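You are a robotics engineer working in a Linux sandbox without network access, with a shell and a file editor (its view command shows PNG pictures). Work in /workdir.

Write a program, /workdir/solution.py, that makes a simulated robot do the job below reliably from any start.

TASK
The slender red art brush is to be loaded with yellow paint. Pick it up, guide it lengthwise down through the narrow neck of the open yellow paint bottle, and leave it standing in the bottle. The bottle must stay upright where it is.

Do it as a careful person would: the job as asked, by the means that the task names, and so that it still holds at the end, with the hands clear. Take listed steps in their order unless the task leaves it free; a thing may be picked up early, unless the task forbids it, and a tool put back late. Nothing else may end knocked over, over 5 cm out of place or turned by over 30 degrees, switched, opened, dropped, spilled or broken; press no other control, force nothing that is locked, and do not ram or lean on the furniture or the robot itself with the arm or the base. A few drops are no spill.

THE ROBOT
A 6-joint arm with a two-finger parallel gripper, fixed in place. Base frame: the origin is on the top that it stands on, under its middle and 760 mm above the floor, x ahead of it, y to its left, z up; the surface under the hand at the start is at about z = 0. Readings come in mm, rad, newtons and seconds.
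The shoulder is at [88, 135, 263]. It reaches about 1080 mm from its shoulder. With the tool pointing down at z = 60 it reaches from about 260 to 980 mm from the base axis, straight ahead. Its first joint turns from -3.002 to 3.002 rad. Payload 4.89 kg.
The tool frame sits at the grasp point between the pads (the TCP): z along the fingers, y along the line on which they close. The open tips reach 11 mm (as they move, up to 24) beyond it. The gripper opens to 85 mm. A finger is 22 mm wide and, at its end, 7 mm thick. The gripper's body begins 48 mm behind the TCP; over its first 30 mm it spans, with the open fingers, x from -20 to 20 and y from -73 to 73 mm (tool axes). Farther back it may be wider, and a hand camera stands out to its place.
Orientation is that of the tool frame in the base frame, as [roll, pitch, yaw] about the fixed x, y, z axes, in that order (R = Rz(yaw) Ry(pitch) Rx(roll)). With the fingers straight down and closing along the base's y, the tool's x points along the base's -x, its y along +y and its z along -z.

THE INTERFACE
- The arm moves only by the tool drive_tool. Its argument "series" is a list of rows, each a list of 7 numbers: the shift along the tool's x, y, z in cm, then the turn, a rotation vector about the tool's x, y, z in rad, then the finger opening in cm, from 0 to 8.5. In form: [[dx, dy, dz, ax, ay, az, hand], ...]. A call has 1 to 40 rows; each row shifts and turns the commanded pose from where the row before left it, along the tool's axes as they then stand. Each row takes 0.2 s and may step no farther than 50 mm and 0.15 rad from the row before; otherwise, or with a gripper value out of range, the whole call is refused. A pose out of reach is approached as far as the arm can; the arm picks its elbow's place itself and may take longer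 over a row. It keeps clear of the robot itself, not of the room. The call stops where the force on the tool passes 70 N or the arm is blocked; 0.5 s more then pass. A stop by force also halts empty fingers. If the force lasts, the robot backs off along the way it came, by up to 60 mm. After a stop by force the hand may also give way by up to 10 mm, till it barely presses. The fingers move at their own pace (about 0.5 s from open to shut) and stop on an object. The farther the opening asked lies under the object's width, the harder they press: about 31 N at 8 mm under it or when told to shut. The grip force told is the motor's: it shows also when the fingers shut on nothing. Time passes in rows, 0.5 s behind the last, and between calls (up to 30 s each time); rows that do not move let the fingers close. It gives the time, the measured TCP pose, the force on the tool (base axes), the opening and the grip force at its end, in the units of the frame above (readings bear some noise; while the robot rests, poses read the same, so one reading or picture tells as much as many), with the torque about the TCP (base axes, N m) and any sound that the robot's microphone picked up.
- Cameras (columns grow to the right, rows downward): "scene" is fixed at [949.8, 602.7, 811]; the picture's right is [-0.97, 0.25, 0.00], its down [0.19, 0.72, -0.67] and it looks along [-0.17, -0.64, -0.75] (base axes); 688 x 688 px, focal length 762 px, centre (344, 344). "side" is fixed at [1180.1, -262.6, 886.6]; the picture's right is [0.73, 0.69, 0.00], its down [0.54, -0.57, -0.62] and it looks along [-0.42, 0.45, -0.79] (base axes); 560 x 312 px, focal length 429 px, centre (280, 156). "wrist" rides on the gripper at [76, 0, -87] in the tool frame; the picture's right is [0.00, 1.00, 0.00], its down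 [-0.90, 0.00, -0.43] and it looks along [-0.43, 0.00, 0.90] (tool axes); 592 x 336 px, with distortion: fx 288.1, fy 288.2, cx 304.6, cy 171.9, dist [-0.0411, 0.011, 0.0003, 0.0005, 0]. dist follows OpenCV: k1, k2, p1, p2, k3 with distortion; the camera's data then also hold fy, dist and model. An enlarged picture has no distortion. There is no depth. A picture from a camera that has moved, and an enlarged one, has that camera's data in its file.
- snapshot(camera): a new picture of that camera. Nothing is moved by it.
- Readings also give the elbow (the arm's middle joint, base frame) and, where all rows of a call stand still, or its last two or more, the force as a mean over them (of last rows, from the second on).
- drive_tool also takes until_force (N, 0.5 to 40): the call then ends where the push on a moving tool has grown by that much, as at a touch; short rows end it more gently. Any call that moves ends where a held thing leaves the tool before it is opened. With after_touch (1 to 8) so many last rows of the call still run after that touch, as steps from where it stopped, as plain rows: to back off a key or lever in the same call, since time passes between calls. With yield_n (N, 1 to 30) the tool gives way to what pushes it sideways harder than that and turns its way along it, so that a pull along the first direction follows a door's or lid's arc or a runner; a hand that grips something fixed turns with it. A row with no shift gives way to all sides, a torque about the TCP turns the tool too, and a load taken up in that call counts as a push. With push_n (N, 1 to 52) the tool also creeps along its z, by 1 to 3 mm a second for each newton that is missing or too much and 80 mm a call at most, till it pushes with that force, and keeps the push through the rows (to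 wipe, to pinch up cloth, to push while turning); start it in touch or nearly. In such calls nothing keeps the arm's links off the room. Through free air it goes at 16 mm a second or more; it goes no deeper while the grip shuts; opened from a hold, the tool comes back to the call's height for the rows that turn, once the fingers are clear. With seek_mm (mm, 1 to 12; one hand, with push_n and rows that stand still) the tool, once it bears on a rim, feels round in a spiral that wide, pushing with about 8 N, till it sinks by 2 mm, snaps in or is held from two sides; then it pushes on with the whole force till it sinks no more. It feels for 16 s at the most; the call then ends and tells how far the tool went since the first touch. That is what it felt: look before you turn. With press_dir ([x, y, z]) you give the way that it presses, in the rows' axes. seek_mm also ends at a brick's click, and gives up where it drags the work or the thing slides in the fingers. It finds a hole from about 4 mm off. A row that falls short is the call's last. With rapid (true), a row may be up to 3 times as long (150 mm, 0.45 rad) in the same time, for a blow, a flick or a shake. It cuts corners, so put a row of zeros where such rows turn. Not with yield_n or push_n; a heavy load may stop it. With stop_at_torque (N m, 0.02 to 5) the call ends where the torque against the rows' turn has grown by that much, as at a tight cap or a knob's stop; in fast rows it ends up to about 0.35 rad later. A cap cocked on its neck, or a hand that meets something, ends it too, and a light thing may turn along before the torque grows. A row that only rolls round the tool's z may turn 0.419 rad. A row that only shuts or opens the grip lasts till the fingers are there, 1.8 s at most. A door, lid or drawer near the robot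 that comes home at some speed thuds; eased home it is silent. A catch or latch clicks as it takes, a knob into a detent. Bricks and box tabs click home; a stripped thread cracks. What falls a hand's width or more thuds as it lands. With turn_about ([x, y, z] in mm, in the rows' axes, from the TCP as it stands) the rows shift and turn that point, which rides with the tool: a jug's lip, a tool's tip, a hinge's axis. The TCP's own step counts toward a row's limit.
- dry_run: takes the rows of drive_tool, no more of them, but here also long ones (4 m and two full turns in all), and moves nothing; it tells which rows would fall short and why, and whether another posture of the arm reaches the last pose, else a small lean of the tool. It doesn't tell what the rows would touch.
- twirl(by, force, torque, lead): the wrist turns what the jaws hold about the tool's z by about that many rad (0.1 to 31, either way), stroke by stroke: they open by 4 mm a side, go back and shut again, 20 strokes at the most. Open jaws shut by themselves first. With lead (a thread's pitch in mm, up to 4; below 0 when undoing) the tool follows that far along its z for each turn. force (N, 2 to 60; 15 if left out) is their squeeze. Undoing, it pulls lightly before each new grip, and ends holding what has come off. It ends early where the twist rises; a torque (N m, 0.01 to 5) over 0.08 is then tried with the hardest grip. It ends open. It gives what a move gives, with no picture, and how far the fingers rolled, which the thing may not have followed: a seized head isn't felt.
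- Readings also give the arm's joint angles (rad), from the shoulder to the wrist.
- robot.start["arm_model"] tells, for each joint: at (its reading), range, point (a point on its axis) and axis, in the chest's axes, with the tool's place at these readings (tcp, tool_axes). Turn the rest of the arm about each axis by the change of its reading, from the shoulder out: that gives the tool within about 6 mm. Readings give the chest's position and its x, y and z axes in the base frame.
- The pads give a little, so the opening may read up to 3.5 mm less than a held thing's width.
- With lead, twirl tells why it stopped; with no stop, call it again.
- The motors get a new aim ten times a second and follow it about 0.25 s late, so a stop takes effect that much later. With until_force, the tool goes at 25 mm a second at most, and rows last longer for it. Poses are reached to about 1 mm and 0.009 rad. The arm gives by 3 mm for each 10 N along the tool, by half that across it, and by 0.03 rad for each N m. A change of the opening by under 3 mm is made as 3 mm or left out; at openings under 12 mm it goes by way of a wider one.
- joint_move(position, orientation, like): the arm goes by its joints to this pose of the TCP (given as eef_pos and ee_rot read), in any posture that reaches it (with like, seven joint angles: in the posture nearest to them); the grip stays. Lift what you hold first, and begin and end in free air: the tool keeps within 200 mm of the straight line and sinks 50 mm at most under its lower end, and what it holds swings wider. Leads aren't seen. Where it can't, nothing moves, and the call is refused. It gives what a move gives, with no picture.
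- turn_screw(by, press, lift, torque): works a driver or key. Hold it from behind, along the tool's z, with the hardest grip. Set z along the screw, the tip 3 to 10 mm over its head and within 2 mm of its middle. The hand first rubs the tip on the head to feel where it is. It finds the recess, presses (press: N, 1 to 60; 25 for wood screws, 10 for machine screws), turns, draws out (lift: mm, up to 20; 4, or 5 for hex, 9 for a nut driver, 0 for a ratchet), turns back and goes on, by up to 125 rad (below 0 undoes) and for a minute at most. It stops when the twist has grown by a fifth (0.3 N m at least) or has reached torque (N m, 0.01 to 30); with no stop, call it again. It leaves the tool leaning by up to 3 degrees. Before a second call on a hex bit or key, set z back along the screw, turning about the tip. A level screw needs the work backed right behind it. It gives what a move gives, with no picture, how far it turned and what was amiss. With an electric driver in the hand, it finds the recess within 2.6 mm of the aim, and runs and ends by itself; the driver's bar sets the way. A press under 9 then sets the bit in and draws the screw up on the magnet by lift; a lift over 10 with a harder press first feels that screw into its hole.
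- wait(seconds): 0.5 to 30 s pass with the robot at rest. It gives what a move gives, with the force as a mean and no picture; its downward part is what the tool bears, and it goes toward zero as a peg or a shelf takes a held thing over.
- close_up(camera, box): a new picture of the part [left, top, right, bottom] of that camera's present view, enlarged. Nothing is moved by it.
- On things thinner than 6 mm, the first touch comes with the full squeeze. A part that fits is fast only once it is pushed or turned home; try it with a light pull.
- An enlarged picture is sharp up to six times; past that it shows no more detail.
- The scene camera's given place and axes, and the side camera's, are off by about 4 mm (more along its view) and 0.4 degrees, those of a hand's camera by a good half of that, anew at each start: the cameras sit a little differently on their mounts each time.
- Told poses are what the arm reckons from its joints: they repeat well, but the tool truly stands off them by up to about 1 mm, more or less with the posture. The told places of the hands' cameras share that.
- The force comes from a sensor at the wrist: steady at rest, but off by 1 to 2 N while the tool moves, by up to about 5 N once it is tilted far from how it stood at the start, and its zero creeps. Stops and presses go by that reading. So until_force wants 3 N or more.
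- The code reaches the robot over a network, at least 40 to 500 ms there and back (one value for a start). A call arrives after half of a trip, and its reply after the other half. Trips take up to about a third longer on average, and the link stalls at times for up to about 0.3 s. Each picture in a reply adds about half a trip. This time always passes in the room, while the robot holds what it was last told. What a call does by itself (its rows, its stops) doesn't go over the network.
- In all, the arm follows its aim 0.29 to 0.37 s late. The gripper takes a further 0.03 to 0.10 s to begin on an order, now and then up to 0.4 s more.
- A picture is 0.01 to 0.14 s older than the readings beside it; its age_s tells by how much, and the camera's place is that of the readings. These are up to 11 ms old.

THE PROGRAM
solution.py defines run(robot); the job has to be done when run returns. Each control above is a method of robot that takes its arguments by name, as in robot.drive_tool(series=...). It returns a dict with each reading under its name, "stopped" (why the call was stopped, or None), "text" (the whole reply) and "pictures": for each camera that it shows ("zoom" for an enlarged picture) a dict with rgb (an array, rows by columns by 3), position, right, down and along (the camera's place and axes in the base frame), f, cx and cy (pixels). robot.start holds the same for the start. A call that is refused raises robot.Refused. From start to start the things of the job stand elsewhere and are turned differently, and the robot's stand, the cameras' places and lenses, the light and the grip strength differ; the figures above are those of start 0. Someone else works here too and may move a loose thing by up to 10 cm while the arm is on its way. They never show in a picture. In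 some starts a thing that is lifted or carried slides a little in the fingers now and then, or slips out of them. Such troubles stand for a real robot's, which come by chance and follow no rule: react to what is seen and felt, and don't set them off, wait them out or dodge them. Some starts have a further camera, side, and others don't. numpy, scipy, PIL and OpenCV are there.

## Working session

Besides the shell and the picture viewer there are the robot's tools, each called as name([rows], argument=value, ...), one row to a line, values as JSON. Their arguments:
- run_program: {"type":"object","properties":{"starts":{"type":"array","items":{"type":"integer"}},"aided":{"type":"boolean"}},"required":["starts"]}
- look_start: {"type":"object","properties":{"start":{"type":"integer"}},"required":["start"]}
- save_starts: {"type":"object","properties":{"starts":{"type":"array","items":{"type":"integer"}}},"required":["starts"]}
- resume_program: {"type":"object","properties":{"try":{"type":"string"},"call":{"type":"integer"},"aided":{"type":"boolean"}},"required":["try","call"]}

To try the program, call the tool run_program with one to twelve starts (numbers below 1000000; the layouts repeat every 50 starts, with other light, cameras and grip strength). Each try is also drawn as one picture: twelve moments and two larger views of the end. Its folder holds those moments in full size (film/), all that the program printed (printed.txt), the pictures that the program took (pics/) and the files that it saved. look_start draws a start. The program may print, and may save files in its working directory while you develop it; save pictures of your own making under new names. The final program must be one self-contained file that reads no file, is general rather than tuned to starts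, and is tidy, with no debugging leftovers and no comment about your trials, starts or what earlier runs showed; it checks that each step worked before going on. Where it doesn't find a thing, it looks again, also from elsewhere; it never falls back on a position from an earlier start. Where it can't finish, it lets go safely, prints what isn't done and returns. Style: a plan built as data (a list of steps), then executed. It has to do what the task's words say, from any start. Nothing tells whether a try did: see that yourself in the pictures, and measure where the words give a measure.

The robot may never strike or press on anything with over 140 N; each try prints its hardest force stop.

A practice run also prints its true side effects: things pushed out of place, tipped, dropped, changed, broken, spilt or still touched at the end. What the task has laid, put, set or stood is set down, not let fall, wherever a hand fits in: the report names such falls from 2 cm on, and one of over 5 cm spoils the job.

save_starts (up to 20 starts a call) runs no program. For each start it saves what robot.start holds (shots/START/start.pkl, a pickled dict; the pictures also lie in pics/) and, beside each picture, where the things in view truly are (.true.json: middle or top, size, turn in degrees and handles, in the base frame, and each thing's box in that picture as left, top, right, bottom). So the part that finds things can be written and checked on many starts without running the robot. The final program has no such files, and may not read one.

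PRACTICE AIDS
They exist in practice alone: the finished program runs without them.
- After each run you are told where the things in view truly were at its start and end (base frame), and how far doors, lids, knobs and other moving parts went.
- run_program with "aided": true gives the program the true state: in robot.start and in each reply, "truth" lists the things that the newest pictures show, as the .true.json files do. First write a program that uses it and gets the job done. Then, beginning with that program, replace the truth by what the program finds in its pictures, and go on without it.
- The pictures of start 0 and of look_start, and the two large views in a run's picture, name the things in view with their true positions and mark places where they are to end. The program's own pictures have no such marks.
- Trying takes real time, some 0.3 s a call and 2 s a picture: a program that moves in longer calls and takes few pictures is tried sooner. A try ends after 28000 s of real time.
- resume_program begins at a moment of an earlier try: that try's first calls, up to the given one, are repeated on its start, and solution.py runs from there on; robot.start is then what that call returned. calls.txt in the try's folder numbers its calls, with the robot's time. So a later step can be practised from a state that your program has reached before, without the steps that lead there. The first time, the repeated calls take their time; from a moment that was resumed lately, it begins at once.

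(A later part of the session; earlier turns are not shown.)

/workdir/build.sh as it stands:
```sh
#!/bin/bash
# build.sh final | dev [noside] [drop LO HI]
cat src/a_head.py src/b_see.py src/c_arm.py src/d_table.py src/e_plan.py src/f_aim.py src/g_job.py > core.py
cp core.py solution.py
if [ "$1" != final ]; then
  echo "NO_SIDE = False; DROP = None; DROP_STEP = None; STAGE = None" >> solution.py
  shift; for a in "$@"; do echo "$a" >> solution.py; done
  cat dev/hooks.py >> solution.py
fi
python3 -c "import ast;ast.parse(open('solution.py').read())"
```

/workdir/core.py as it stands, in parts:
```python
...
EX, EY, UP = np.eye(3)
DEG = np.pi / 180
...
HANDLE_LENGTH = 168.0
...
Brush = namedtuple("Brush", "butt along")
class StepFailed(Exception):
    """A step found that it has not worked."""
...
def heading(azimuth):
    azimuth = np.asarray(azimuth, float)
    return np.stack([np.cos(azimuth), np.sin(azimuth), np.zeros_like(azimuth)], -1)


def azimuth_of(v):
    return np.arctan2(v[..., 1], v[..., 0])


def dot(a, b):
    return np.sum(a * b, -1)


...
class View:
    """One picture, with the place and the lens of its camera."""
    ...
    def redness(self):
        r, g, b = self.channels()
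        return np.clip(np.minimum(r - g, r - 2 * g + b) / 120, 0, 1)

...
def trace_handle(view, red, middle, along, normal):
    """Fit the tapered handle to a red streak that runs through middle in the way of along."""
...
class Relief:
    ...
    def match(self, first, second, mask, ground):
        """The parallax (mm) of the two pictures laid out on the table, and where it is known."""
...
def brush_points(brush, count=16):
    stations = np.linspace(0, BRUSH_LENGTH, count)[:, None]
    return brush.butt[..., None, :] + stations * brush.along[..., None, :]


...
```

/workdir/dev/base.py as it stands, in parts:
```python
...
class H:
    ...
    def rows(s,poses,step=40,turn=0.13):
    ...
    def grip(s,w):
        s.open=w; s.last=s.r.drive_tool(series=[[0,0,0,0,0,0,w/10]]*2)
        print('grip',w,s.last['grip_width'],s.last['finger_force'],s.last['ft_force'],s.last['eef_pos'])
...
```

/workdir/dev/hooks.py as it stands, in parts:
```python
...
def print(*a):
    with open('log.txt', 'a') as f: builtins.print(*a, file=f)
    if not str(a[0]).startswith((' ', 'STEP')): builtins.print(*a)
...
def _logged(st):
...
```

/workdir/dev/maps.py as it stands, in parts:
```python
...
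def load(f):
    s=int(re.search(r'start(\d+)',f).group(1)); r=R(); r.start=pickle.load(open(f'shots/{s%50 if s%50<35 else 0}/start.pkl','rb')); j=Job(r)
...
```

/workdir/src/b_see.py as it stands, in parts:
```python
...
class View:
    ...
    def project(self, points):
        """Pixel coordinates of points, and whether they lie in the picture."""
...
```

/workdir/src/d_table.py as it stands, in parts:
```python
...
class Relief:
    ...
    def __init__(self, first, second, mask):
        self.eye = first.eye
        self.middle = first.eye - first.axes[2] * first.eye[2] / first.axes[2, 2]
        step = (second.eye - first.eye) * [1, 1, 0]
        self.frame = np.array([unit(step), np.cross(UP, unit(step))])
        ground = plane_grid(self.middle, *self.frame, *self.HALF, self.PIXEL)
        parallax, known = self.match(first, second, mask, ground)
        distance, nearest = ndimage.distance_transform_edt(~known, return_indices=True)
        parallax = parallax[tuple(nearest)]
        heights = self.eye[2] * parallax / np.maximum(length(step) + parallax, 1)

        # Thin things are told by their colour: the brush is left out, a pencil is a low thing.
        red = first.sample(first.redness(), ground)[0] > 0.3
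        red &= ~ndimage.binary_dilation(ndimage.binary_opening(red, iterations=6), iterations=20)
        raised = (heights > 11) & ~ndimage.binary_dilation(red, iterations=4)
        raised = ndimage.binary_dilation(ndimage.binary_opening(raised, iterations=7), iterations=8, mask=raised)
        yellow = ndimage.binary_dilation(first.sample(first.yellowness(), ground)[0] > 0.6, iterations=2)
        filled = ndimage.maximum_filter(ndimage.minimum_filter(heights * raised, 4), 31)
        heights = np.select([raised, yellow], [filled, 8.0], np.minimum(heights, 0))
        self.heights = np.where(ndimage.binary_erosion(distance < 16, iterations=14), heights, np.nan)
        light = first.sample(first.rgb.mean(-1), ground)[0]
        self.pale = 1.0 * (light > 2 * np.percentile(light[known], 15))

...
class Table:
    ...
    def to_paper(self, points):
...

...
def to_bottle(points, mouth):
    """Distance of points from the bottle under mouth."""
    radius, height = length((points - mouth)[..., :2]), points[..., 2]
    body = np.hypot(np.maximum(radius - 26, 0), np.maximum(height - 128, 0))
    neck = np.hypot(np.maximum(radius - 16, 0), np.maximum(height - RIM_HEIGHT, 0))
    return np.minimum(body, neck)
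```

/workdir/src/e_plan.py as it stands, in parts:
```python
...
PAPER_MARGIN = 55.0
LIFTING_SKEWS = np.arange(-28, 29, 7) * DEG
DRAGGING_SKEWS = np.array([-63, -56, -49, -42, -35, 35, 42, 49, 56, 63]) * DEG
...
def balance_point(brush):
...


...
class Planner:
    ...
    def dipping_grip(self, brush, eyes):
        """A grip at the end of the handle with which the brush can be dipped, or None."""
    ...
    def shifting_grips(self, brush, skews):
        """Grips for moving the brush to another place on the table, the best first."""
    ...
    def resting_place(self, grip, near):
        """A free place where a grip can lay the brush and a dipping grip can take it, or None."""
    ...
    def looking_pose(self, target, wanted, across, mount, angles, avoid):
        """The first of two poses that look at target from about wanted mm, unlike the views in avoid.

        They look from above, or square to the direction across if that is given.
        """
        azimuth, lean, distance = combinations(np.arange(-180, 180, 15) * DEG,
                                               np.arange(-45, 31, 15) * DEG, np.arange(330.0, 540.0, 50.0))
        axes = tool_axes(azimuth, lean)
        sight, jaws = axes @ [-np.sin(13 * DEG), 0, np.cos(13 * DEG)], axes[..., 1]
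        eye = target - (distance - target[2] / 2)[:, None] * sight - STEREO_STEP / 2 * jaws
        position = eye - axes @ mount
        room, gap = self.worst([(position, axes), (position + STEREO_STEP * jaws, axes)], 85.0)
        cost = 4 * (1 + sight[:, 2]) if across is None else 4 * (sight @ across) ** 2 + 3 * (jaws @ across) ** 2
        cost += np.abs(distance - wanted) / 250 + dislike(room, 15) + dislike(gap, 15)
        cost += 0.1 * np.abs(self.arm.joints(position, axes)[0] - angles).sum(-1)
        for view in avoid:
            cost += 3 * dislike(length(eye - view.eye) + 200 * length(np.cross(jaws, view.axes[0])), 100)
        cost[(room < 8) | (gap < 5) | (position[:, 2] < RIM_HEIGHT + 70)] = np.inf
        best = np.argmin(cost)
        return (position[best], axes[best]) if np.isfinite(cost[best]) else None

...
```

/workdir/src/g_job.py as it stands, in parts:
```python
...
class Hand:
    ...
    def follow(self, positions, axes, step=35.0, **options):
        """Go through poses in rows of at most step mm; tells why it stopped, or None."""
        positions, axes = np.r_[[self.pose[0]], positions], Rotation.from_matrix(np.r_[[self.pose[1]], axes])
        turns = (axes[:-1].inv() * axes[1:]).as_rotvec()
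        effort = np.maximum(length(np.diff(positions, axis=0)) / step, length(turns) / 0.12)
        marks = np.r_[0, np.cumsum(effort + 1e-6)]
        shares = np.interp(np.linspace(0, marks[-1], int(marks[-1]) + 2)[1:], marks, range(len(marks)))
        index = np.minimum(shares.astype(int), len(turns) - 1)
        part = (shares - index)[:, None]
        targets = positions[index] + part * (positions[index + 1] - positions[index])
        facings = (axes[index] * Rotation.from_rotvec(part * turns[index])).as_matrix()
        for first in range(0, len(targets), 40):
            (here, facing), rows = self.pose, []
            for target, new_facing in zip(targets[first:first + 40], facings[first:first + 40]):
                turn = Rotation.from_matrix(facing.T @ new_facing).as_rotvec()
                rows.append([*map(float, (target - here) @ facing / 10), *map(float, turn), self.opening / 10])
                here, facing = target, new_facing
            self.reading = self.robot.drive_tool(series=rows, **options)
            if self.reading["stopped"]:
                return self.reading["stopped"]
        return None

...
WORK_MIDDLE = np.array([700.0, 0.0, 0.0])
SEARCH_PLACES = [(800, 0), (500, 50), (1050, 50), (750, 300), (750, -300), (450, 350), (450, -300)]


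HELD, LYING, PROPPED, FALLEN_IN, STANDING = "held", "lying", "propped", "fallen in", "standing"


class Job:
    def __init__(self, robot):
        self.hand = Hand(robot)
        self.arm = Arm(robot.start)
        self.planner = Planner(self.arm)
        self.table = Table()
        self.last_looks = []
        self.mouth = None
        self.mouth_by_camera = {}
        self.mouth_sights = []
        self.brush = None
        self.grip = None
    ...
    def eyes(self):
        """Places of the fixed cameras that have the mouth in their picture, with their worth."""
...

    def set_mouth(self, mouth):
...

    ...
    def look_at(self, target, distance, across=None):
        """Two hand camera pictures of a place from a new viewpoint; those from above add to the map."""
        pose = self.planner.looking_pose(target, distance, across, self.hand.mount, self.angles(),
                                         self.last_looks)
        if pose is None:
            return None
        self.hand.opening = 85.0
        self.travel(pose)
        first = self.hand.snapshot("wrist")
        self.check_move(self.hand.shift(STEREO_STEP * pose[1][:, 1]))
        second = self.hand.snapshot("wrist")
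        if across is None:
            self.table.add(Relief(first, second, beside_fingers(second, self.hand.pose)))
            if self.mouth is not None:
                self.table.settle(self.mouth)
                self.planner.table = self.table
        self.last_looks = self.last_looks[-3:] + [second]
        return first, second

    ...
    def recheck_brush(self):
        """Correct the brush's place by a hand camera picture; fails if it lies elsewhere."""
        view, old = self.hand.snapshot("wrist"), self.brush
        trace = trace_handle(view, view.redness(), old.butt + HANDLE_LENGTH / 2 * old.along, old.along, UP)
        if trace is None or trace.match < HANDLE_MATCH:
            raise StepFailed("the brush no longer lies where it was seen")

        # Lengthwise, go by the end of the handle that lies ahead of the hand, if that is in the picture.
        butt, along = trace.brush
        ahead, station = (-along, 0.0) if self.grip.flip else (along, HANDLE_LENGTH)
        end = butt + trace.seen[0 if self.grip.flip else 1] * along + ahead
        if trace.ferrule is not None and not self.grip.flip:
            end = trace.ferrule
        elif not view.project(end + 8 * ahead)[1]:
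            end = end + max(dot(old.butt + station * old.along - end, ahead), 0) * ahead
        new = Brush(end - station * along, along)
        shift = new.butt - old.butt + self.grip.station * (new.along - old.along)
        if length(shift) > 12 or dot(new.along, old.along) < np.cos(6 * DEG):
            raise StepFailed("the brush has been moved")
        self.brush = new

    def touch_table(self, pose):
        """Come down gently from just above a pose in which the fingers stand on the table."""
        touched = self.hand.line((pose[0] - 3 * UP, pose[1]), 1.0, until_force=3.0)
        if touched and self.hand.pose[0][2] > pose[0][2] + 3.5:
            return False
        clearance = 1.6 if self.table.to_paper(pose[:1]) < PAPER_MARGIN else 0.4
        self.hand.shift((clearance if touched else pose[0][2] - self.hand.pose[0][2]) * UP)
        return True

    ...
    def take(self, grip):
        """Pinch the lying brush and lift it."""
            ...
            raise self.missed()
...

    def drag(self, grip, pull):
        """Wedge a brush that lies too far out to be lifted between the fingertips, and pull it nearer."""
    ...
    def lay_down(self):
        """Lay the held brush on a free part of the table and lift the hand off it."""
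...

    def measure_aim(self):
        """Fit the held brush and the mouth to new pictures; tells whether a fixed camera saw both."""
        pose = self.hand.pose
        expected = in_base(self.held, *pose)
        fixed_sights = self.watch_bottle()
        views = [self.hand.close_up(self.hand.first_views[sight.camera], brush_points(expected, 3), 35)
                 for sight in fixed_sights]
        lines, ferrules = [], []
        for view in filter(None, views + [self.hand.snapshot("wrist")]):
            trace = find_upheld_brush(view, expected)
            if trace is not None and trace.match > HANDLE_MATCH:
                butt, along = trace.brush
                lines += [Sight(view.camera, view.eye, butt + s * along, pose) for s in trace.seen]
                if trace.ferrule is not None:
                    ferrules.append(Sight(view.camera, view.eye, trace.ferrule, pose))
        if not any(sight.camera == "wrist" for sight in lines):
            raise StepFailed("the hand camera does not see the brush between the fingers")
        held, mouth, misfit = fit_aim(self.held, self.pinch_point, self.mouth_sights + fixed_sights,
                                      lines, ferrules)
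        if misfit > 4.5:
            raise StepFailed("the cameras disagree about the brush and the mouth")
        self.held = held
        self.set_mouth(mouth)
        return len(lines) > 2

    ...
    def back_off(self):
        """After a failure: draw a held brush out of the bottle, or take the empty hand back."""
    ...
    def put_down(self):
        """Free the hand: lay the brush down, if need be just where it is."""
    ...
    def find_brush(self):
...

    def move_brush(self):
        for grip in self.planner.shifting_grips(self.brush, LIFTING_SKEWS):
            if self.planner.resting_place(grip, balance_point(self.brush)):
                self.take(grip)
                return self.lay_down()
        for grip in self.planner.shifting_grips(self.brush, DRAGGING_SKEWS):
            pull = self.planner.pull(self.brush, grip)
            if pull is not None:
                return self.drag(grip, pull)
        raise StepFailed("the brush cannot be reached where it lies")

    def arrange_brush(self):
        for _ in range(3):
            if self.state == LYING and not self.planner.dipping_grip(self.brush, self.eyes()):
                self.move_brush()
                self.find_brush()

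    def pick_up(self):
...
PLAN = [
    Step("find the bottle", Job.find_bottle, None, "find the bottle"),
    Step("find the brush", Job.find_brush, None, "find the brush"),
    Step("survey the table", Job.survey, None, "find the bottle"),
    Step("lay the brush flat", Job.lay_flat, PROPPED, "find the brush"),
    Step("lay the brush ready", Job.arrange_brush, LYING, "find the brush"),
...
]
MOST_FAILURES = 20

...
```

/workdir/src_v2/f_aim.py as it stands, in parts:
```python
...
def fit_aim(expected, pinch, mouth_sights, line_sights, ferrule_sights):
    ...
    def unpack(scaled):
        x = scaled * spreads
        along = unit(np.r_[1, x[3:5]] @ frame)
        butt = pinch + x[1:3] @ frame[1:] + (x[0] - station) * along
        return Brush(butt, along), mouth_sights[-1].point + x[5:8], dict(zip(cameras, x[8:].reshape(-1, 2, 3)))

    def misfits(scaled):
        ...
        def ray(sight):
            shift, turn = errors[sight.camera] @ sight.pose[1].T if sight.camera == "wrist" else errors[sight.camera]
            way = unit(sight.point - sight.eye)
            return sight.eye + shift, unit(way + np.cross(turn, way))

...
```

```bash
cd /workdir && cat dev/t12.py; cat dev/hooks.py; ls; ls runs | tail -30
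```

```text
# replay recheck on stored wrist pictures
import sys; sys.path.insert(0,'.')
from core import *
import glob,re,pickle
np.set_printoptions(precision=1,suppress=True,linewidth=200)
class Hd: pass
res=[]
for f in sorted(glob.glob('runs/01[014]*/log.txt')+glob.glob('runs/00[89]*/log.txt')):
    d=f[:-8]; g=None
    for l in open(f):
        m=re.match(r'  GRIP st (\d+) skew (-?\d+) flip (\d+) lean (-?\d+) open (\d+)',l)
        if m: g=Grip(float(m[1]),int(m[2])*DEG,int(m[3])*DEG,int(m[4])*DEG,float(m[5]))
        m=re.match(r'  LOOK #(\d+) \[(.*?)\] (\S+) centre err \[(.*?)\]',l)
        if m:
            b=Brush(np.array(m[2].split(),float),heading(float(m[3])*DEG)); err=np.array(m[4].split(),float)
            kw,p,T,pose=pickle.load(open(d+'/v%03d_snap_wrist.pkl'%int(m[1]),'rb'))
            j=Job.__new__(Job); j.hand=Hd(); j.hand.snapshot=lambda c:View(c,p); j.brush=b; j.grip=g
            try: j.recheck_brush(); out=dot(j.brush.butt-b.butt,b.along)
            except StepFailed as e: out=str(e)[-10:]
            res.append((d[5:],int(m[1]),int(g.flip>0),g.station,round(pose[0][2]),round(float(length(err[:2])),1),out))
ok=[r for r in res if not isinstance(r[-1],str)]
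print(len(res),len(ok),'max shift',max(abs(r[-1]) for r in ok))
for r in res:
    if (isinstance(r[-1],str) and r[5]<12) or (not isinstance(r[-1],str) and (abs(r[-1])>3 or r[5]>12)) or (r[2] and isinstance(r[-1],str)): print(r)
print('flip',sum(r[2] for r in res))

# ======== development hooks ========
import pickle, time
np.set_printoptions(precision=1, suppress=True, linewidth=200)
_T = {}; _S = dict(job=None, step='', rows=None)
import builtins
def print(*a):
    with open('log.txt', 'a') as f: builtins.print(*a, file=f)
    if not str(a[0]).startswith((' ', 'STEP')): builtins.print(*a)
def _truth(r):
    for t in r.get('truth') or []: _T[t['name']] = t
class _Proxy:
    def __init__(s, robot):
        s._r = robot; s.Refused = robot.Refused; s.start = dict(robot.start); s.n = 0; _truth(robot.start)
        if NO_SIDE: s.start['pictures'] = {k: v for k, v in robot.start['pictures'].items() if k != 'side'}
        if DROP: _S['rows'] = int(np.random.default_rng(int(time.time() * 1e3) + int(s.start['pictures']['scene']['rgb'].sum())).integers(*DROP))
    def __getattr__(s, k):
        f = getattr(s._r, k)
        def g(**kw):
            j = _S['job']
            if k == 'drive_tool' and _S['rows'] is not None and j and j.held is not None and _S['step'] in DROP_STEP and kw['series'][0][6] == 0:
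                n = _S['rows']; _S['rows'] -= len(kw['series'])
                if _S['rows'] < 0:
                    _S['rows'] = None; rows = kw['series']
                    kw = dict(series=rows[:n] + [rows[n][:6] + [2.0], [0] * 6 + [2.0], [0] * 6 + [2.0]])
                    r = f(**kw); s.n += 1; print('  TEST DROP in', _S['step'], r['eef_pos'], r['stopped']); kw = dict(series=[[0] * 7] * 2)
            r = f(**kw); s.n += 1; _truth(r)
            if k == 'drive_tool':
                print('  #%d drive t=%.0f' % (s.n, r['t']), len(kw['series']), r['eef_pos'], 'w', r['grip_width'], 'F', r['ft_force'], (r['stopped'] or '')[:60], r.get('sound', '') or '')
            else:
                p = list(r['pictures'].values())[0]
                pickle.dump((kw, p, dict(_T), j and j.hand.pose), open('v%03d_%s_%s.pkl' % (s.n, k[:4], kw['camera']), 'wb'))
            return r
        return g
def _wrap(name, post):
    f = getattr(Job, name)
    def g(self, *a):
        try: out = f(self, *a)
        finally: post(self)
        return out
    setattr(Job, name, g); return g
def _brush_err(j, b):
    t = _T.get('art brush')
    if t is None or b is None: return ''
    return 'centre err %s true yaw %s z %s' % (b.butt + 112.5 * b.along - t['centre'], t['yaw'], t['foot_top_z'])
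def _after_aim(j):
    if j.held is None: return
    b = in_base(j.held, *j.hand.pose); n = held_by(j.grip); t = _T.get('yellow paint bottle')
    print('  AIM #%d off %.1f tip %s pitch %.1f yaw %.1f slide %.1f mouth %s' % (j.hand.robot.n, j.off_axis(), j.tip(), (np.arctan2(j.held.along[2], j.held.along[0]) - j.grip.lean) / DEG, j.held.along[1] / DEG, dot(j.held.butt - n.butt, n.along), j.mouth), _brush_err(j, b), '' if t is None else 'mouth err %s' % (j.mouth - t['centre'])[:2])
_wrap('measure_aim', _after_aim)
_wrap('recheck_brush', lambda j: print('  LOOK #%d' % j.hand.robot.n, j.brush.butt, '%.1f' % (azimuth_of(j.brush.along) / DEG), _brush_err(j, j.brush)))
_take = Job.straddle
def take(j, g):
    print('  GRIP st %.0f skew %.0f flip %.0f lean %.0f open %.0f' % (g.station, g.skew / DEG, g.flip / DEG, g.lean / DEG, g.opening), 'room,gap', np.array(j.planner.judge(*grasp_pose(j.brush, g), g.opening)))
    return _take(j, g)
Job.straddle = take
def _dump_map(j):
    T = j.table
    if T.gap is None or j.brush is None: return
    np.savez_compressed('map%03d.npz' % j.hand.robot.n, free=T.free, suspect=T.suspect, votes=T.top_votes, paper=T.paper_votes, mouth=j.mouth, brush=np.array(j.brush))
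_fa = fit_aim
def fit_aim(*a):
    r = _fa(*a); print('  FIT mouth', [s.camera for s in a[2]], 'lines', [s.camera for s in a[3][::2]], 'ferrule', [s.camera for s in a[4]], 'misfit %.1f' % r[2]); return r
_tb = triangulate_brush
def triangulate_brush(a, b, near):
    r = _tb(a, b, near); t = _T.get('art brush')
    print('  TRI #%d' % _S['job'].hand.robot.n, 'near', near, None if r is None else (r.butt, 100 * r.along), _brush_err(None, r), 'tilt', t and t['tilt'])
    return r
_pg = Planner.plucking_grip
def plucking_grip(p, b):
    r = _pg(p, b)
    if r: print('  PLUCK st %.0f lean %.0f open %.0f roll %.0f' % (r[0].station, r[0].lean / DEG, r[0].opening, r[1] / DEG), np.array(p.judge(*plucking_pose(b, *r)[0], r[0].opening)))
    return r
Planner.plucking_grip = plucking_grip
def _cup(j):
    T = j.table
    taken = (T.gap < 0); lab, n = ndimage.label(taken[:, :, 8] & ~taken[:, :, 12])
    best = None
    for k in range(1, n + 1):
        pts = T.points[:, :, 0][lab == k]; c = pts.mean(0); r = length(pts - c).max()
        print('  blob', c, len(pts), '%.0f' % r)
        if 40 < len(pts) < 130 and r < 62 and 380 < length(c) < 930 and (best is None or r < best[0]): best = r, c * [1, 1, 0]
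def _stage(j, mode):
    rng = np.random.default_rng(int(j.mouth[0] * 100)); az = j.side[0]
    cup = _cup(j) if mode in ('cup', 'across') else None
    if cup is None and mode in ('cup', 'across'): mode = 'lean'
    print('STAGE', mode, cup)
    def tilt(pose, about, vec):
        R = Rotation.from_rotvec(vec).as_matrix(); return about + R @ (pose[0] - about), R @ pose[1]
    if mode == 'in':
        j.aim(); j.hand.line(j.over_mouth(rng.uniform(60, 170)), 5.0)
    if mode == 'lean':
        d = rng.uniform(55, 90)
        for a in az + np.array([40, -40, 0, 80, -80]) * DEG * j.side[1]:
            tip = j.mouth * [1, 1, 0] + d * heading(a) + 2 * UP
            if j.table.to_things(tip[None] + 10 * UP)[0] > 10: break
        pose = hanging_pose(j.held, az, tip)
        j.travel((pose[0] + 150 * UP, pose[1])); j.hand.line((pose[0] + 5 * UP, pose[1]), 15.0)
        j.hand.line(tilt(pose, tip, np.cross(UP, -heading(a)) * np.arctan2(d - 42, 125)), 5.0, until_force=4.0)
    if mode == 'cup':
        az = azimuth_of(-cup) + rng.uniform(-1, 1)
        pose = hanging_pose(j.held, az, cup + 10 * UP)
        j.travel((pose[0] + 130 * UP, pose[1])); j.hand.line(pose, 10.0, until_force=4.0)
    if mode == 'across':
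        best = None
        for a in rng.permutation(np.arange(0, 360, 15)) * DEG:
            b = Brush(cup - rng.choice([130, 185, 65]) * heading(a), heading(a))
            p, ax = grasp_pose(b, j.grip._replace(skew=0.0)); room, gap = j.planner.judge(p + 100 * UP, ax, 24.0)
            if room > 20 and gap > 0 and j.planner.to_obstacles(brush_points(b) + 120 * UP).min() > 15 and j.table.to_edge(brush_points(b)).min() > 40: break
        j.travel((p + 140 * UP, ax)); j.hand.line((p + 84 * UP, ax), 10.0, until_force=4.0)
    j.note_parting(); j.hand.set_opening(30); j.hand.shift(-50 * j.hand.pose[1][:, 2]); j.hand.robot.wait(seconds=1.5) if False else None
    raise StepFailed('staged')
def _logged(st):
    def g(j):
        _S['job'] = j; _S['step'] = st.name; t0 = time.process_time()
        print('STEP', st.name)
        if st.name == 'lay the brush ready': _dump_map(j)
        if st.name == 'aim at the mouth' and STAGE and not _S.get('staged'):
            _S['staged'] = True; _stage(j, STAGE[int(j.mouth[0] * 1000) % len(STAGE)])
        st.action(j)
        if st.name == 'find the brush': print('  FOUND', j.brush.butt, '%.1f' % (azimuth_of(j.brush.along) / DEG), _brush_err(j, j.brush))
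        if st.name == 'bring it to the bottle': print('  side', j.side[0] / DEG, j.side[1])
    return st._replace(action=g)
PLAN[:] = [_logged(st) for st in PLAN]
_run = run
def run(robot): _run(_Proxy(robot))
build.sh
core.py
dev
pics
runs
shots
solution.py
src
src_v1
src_v2
start0
summ.py
010_start1
010_start2
010_start23
010_start5
011_start11
011_start15
011_start18
011_start20
011_start24
011_start25
011_start26
011_start27
011_start28
011_start29
011_start30
011_start4
012_start4
013_start4
014_start104
014_start107
014_start108
014_start118
014_start122
014_start154
014_start4
014_start54
014_start57
014_start58
014_start68
014_start72
```

```bash
cd /workdir && python3 - <<'EOF'
import re
p='src/g_job.py'; s=open(p).read()
a=s.index("        # Lengthwise, go by the end of the handle that lies ahead")
b=s.index("        shift = new.butt - old.butt + self.grip.station")
s=s[:a]+"""        butt, along = trace.brush
        slide = lengthwise_slide(view, trace, old, thin_end_ahead=self.grip.flip > 0)
        new = Brush(butt + (dot(old.butt - butt, along) + slide) * along, along)
"""+s[b:]
open(p,'w').write(s)
p='src/b_see.py'; s=open(p).read()
s=s.replace('''def triangulate_brush(''','''def lengthwise_slide(view, trace, old, thin_end_ahead):
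    """How far a traced brush has slid from old, going by the handle's end ahead of the hand.

    The red may seem to end short where it leaves the picture, and a little where it is thin.
    """
    butt, along = trace.brush
    if thin_end_ahead:
        end, station, way, doubt = butt + trace.seen[0] * along, 0.0, -1, 25.0
    elif trace.ferrule is None:
        end, station, way, doubt = butt + (trace.seen[1] + 1) * along, HANDLE_LENGTH, 1, 0.0
    else:
        return dot(trace.ferrule - old.butt, along) - HANDLE_LENGTH
    if not view.project(end + 8 * way * along)[1]:
        doubt = np.inf
    beyond = way * (dot(end - old.butt, along) - station)
    return 0.0 if -doubt < beyond < 0 else way * beyond


def triangulate_brush(''')
open(p,'w').write(s)
EOF
./build.sh dev && python3 dev/t12.py
```

```text
390 361 max shift 1.0000097442434392
('008_start22', 23, 1, 195.0, 137, 5.8, 'been moved')
('008_start22', 44, 0, 48.0, 136, 5.6, 't was seen')
('008_start8', 27, 1, 125.0, 71, 58.6, 't was seen')
('009_start23', 27, 1, 125.0, 70, 100.5, 't was seen')
('009_start7', 164, 0, 48.0, 135, 7.3, 't was seen')
('011_start24', 26, 1, 125.0, 71, 57.5, 't was seen')
('011_start28', 27, 1, 125.0, 29, 77.5, 't was seen')
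('011_start4', 25, 1, 139.0, 71, 60.4, 't was seen')
('014_start108', 25, 1, 125.0, 72, 63.4, 't was seen')
('014_start122', 25, 1, 195.0, 70, 5.6, 'been moved')
('014_start154', 25, 1, 139.0, 70, 81.9, 't was seen')
('014_start4', 26, 1, 139.0, 72, 57.9, 'been moved')
('014_start4', 28, 1, 139.0, 31, 61.9, 'been moved')
('014_start54', 25, 1, 139.0, 70, 59.0, 'been moved')
('014_start54', 27, 1, 139.0, 29, 92.2, 'been moved')
flip 69
```

```bash
cd /workdir && cat > dev/t13.py <<'EOF'
import sys; sys.path.insert(0,'.')
from core import *
import glob,re,pickle
np.set_printoptions(precision=1,suppress=True,linewidth=200)
from PIL import Image
ims=[]
for d,n in [('008_start22',23),('014_start122',25),('008_start22',44),('009_start7',164)]:
    d='runs/'+d
    for l in open(d+'/log.txt'):
        m=re.match(r'  LOOK #(\d+) \[(.*?)\] (\S+) centre err \[(.*?)\]',l)
        if m and int(m[1])==n:
            b=Brush(np.array(m[2].split(),float),heading(float(m[3])*DEG)); print(l)
    kw,p,T,pose=pickle.load(open(d+'/v%03d_snap_wrist.pkl'%n,'rb'))
    v=View('wrist',p)
    t=trace_handle(v,v.redness(),b.butt+84*b.along,b.along,UP)
    print(t)
    if t: print(lengthwise_slide(v,t,b,True), azimuth_of(t.brush.along)/DEG)
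    im=np.array(p['rgb'],np.uint8).copy()
    for q in v.project(brush_points(b,10))[0]: cv2.circle(im,tuple(int(x) for x in q),2,(0,255,0),-1)
    ims.append(im)
Image.fromarray(np.vstack([np.hstack(ims[:2]),np.hstack(ims[2:])])).save('pics/a.png')
EOF
python3 dev/t13.py
```

```text
  LOOK #23 [1089.2  169.5    4.7] -100.6 centre err [ 5.5  1.9 -0.3] true yaw -101.0 z [0.0, 10.0]

Trace(brush=Brush(butt=array([1089. ,  168.5,    4.7]), along=array([-0.2, -1. ,  0. ])), match=np.float64(0.8973483382035551), seen=(np.float64(30.0), np.float64(167.0)), ferrule=array([1058.2,    4.4,    4.7]))
31.00000195552834 -100.62525037502397
  LOOK #25 [1081.9  173.1    4.7] -100.5 centre err [-1.6  5.4 -0.3] true yaw -101.0 z [0.0, 10.0]

Trace(brush=Brush(butt=array([1081.7,  172.1,    4.7]), along=array([-0.2, -1. ,  0. ])), match=np.float64(0.9374043578553264), seen=(np.float64(29.0), np.float64(167.0)), ferrule=array([1051.4,    7.9,    4.7]))
30.00000533749527 -100.45397939357164
  LOOK #44 [833.   79.1   4.7] -134.8 centre err [ 5.6  0.4 -0.3] true yaw -135.0 z [-1.0, 11.0]

None
  LOOK #164 [773.  152.7   4.7] -30.3 centre err [-1.9 -7.   0.7] true yaw -31.0 z [-5.0, 13.0]

None
```

View /workdir/pics/a.png

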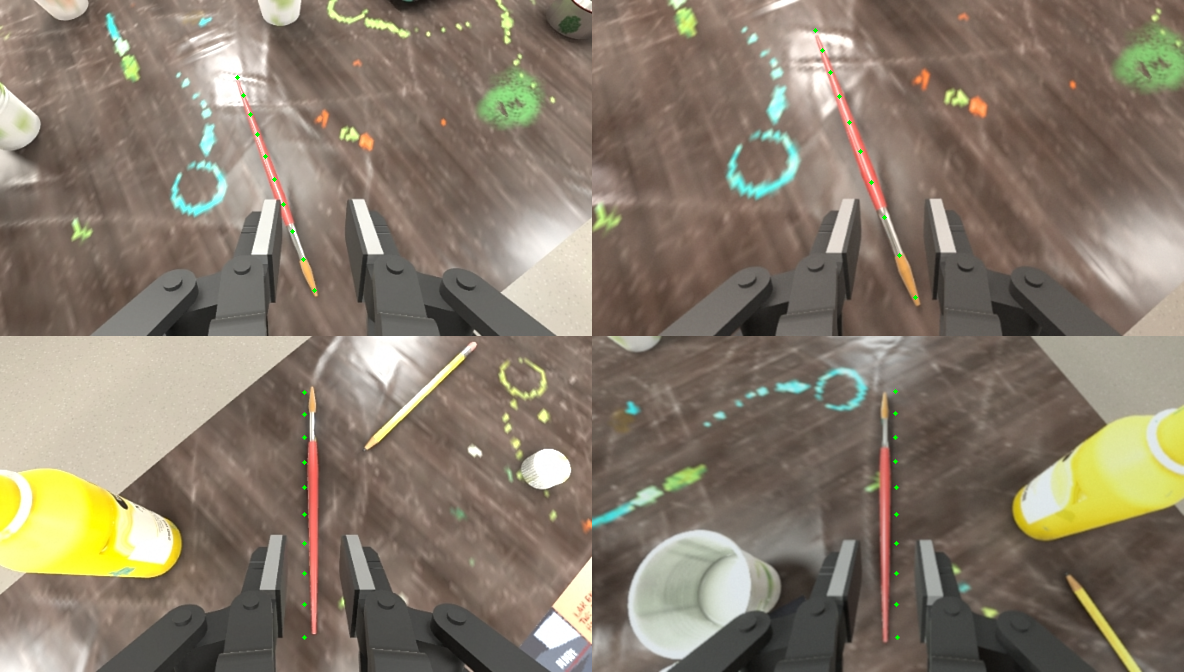

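```bash
cd /workdir && sed -i 's/0.0, -1, 25.0/0.0, -1, 38.0/; s/and a little where it is thin/and also where it is thin/' src/b_see.py && ./build.sh dev && python3 dev/t12.py && cat summ.py | head -40
```

```text
390 363 max shift 1.0000097442434392
('008_start22', 44, 0, 48.0, 136, 5.6, 't was seen')
('008_start8', 27, 1, 125.0, 71, 58.6, 't was seen')
('009_start23', 27, 1, 125.0, 70, 100.5, 't was seen')
('009_start7', 164, 0, 48.0, 135, 7.3, 't was seen')
('011_start24', 26, 1, 125.0, 71, 57.5, 't was seen')
('011_start28', 27, 1, 125.0, 29, 77.5, 't was seen')
('011_start4', 25, 1, 139.0, 71, 60.4, 't was seen')
('014_start108', 25, 1, 125.0, 72, 63.4, 't was seen')
('014_start154', 25, 1, 139.0, 70, 81.9, 't was seen')
('014_start4', 26, 1, 139.0, 72, 57.9, 'been moved')
('014_start4', 28, 1, 139.0, 31, 61.9, 'been moved')
('014_start54', 25, 1, 139.0, 70, 59.0, 'been moved')
('014_start54', 27, 1, 139.0, 29, 92.2, 'been moved')
flip 69
import pickle, json, glob, numpy as np, cv2
for s in range(35):
    d=pickle.load(open(f'shots/{s}/start.pkl','rb'))
    th={}
    seen={}
    for f in glob.glob(f'shots/{s}/pics/*.true.json'):
        for t in json.load(open(f))['things']:
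            th[t['name']]=t
            seen.setdefault(t['name'],[]).append(f.split('_')[-1][:2])
    b=th.get('art brush');o=th.get('yellow paint bottle')
    print(s,list(d['pictures']),d['eef_pos'],'| B',b['centre'],b['size'],b['yaw'],''.join(seen['art brush']),'| O',o['centre'],o['size'],''.join(seen['yellow paint bottle']), [(k[:6],v['centre'][:2]) for k,v in th.items() if k not in('art brush','yellow paint bottle')])
for s in range(0,35,3):
    d=pickle.load(open(f'shots/{s}/start.pkl','rb'))
    print(s,{c:(p['position'].tolist(),p['f'],p['rgb'].shape) for c,p in d['pictures'].items()}, d['joint angles'], d['chest position'],d['chest axes'])
for k,cam in enumerate(['scene','wrist','side']):
  for g in range(3):
    ims=[]
    for s in range(g*12,min(35,g*12+12)):
        d=pickle.load(open(f'shots/{s}/start.pkl','rb'))
        if cam not in d['pictures']: continue
        im=d['pictures'][cam]['rgb'][:,:,::-1].copy()
        im=cv2.resize(im,(480,480) if cam=='scene' else (480,272),interpolation=cv2.INTER_AREA)
        cv2.putText(im,str(s),(5,25),0,0.9,(0,0,255),2)
        ims.append(im)
    while len(ims)%4: ims.append(ims[0]*0)
    cv2.imwrite(f'pics/m_{cam}{g}.png',np.vstack([np.hstack(ims[i:i+4]) for i in range(0,len(ims),4)]))
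```

```bash
cd /workdir && awk 'length>110{print FILENAME": "FNR": "length}' src/*.py; python3 -m pyflakes core.py 2>&1 | head; python3 -m pycodestyle --max-line-length=110 core.py 2>&1 | head
```

```text
src/d_table.py: 39: 113
src/e_plan.py: 290: 112
src/f_aim.py: 24: 111
src/f_aim.py: 30: 117
src/g_job.py: 39: 111
python3.13: No module named pyflakes
python3.13: No module named pycodestyle
```

```bash
cd /workdir && python3 - <<'EOF'
def sub(p, a, b):
    s=open(p).read(); assert s.count(a)==1,(p,a,s.count(a)); open(p,'w').write(s.replace(a,b))
sub('src/d_table.py',"""        raised = ndimage.binary_dilation(ndimage.binary_opening(raised, iterations=7), iterations=8, mask=raised)
""","""        bulky = ndimage.binary_opening(raised, iterations=7)
        raised = ndimage.binary_dilation(bulky, iterations=8, mask=raised)
""")
sub('src/d_table.py',"""    return np.minimum(body, neck)
""","""    return np.minimum(body, neck)
""")
sub('src/e_plan.py',"""        cost = 4 * (1 + sight[:, 2]) if across is None else 4 * (sight @ across) ** 2 + 3 * (jaws @ across) ** 2
""","""        if across is None:
            cost = 4 * (1 + sight[:, 2])
        else:
            cost = 4 * (sight @ across) ** 2 + 3 * (jaws @ across) ** 2
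""")
sub('src/f_aim.py',"""        return Brush(butt, along), mouth_sights[-1].point + x[5:8], dict(zip(cameras, x[8:].reshape(-1, 2, 3)))
""","""        errors = dict(zip(cameras, x[8:].reshape(-1, 2, 3)))
        return Brush(butt, along), mouth_sights[-1].point + x[5:8], errors
""")
sub('src/f_aim.py',"""            shift, turn = errors[sight.camera] @ sight.pose[1].T if sight.camera == "wrist" else errors[sight.camera]
""","""            mounting = sight.pose[1] if sight.camera == "wrist" else np.eye(3)
            shift, turn = errors[sight.camera] @ mounting.T
""")
g='src/g_job.py'
sub(g,"""                turn = Rotation.from_matrix(facing.T @ new_facing).as_rotvec()
                rows.append([*map(float, (target - here) @ facing / 10), *map(float, turn), self.opening / 10])
""","""                shift = (target - here) @ facing
                turn = Rotation.from_matrix(facing.T @ new_facing).as_rotvec()
                rows.append(np.r_[shift / 10, turn, self.opening / 10].tolist())
""")
sub(g,"""(450, -300)]


HELD,""","""(450, -300)]
HELD,""")
sub(g,"""class Job:
    def __init__""","""class Job:
    \"\"\"What is known of the brush and the bottle, and the steps of the plan.\"\"\"

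    def __init__""")
sub(g,"""        clearance = 1.6 if self.table.to_paper(pose[:1]) < PAPER_MARGIN else 0.4
""","""        on_paper = self.table.to_paper(pose[0][None])[0] < PAPER_MARGIN
        clearance = 1.6 if on_paper else 0.4
""")
sub(g,"""    def move_brush(self):
        for grip in self.planner.shifting_grips(self.brush, LIFTING_SKEWS):
            if self.planner.resting_place(grip, balance_point(self.brush)):
                self.take(grip)
                return self.lay_down()
        for grip in self.planner.shifting_grips(self.brush, DRAGGING_SKEWS):
            pull = self.planner.pull(self.brush, grip)
            if pull is not None:
                return self.drag(grip, pull)
        raise StepFailed("the brush cannot be reached where it lies")

""","")
sub(g,"""    def measure_aim(self):""","""    def move_brush(self):
        \"\"\"Carry the lying brush to a better place or, where it cannot be lifted, drag it nearer.\"\"\"
        for grip in self.planner.shifting_grips(self.brush, LIFTING_SKEWS):
            if self.planner.resting_place(grip, balance_point(self.brush)):
                self.take(grip)
                return self.lay_down()
        for grip in self.planner.shifting_grips(self.brush, DRAGGING_SKEWS):
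            pull = self.planner.pull(self.brush, grip)
            if pull is not None:
                return self.drag(grip, pull)
        raise StepFailed("the brush cannot be reached where it lies")

    def measure_aim(self):""")
sub(g,"""            if self.state == LYING and not self.planner.dipping_grip(self.brush, self.eyes()):
                self.move_brush()
                self.find_brush()
""","""            if self.state != LYING or self.planner.dipping_grip(self.brush, self.eyes()):
                return
            self.move_brush()
            self.find_brush()
""")
s=open(g).read()
s=s[:s.index("MOST_FAILURES = 20")]+'''STEPS = {step.name: step for step in PLAN}
MOST_ATTEMPTS = 20


def carry_out(job, first):
    """Run the plan from the step first on; gives the step that failed, or None."""
    for step in PLAN[PLAN.index(first):]:
        try:
            if step.when in (None, job.state):
                step.action(job)
        except (StepFailed, job.hand.robot.Refused) as problem:
            print(f"{step.name}: {problem}")
            return step
    return None


def run(robot):
    job, first = Job(robot), PLAN[0]
    for _ in range(MOST_ATTEMPTS):
        failed = carry_out(job, first)
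        if failed is None:
            print("The brush stands in the yellow paint bottle.")
            return
        job.back_off()
        first = STEPS[failed.if_failed]
        if job.state == HELD and first.when != HELD:
            job.put_down()
        elif job.state != HELD and first.when == HELD:
            first = STEPS["find the brush"]
    if job.state == HELD:
        job.put_down()
    print(f"Not done: the brush has not been seen standing in the bottle; stopped at: {failed.name}")
'''
open(g,'w').write(s)
sub('dev/hooks.py',"PLAN[:] = [_logged(st) for st in PLAN]\n","PLAN[:] = [_logged(st) for st in PLAN]; STEPS.update({st.name: st for st in PLAN})\n")
# simulated bottle move: shift the belief
sub('dev/hooks.py',"        st.action(j)\n","""        if BELIEF and st.name == BELIEF[int(j.mouth[0] * 1000) % len(BELIEF) if j.mouth is not None else 0] and not _S.get('belief'):
            _S['belief'] = True; rng = np.random.default_rng(int(j.mouth[1] * 100) % 9999); d = rng.uniform(30, 100) * heading(rng.uniform(0, 6.28))
            print('BELIEF shifted', st.name, d); j.set_mouth(j.mouth + d); j.mouth_by_camera = {k: v + d for k, v in j.mouth_by_camera.items()}
            j.mouth_sights = [s._replace(point=s.point + d, eye=s.eye + d) for s in j.mouth_sights]
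        st.action(j)
""")
sub('build.sh','STAGE = None"','STAGE = None; BELIEF = None"')
EOF
./build.sh dev && awk 'length>110{print FILENAME": "FNR": "length}' src/*.py; tail -3 src/b_see.py; head -3 src/f_aim.py; tail -c 200 src/e_plan.py
```

```text
    traces = [trace_handle(view, red, place, along, normal) for place, along in streaks]
    return max(filter(None, traces), key=lambda trace: trace.match, default=None)


# ---------------------------------------------------------------- aiming

nts[:, 1]), 40)
            if room.min() > min(ends[0], 3) - 1 and gap.min() > min(ends[1], 0) - 2 and cost < best_cost:
                best, best_cost = (position, axes), cost
        return best
```

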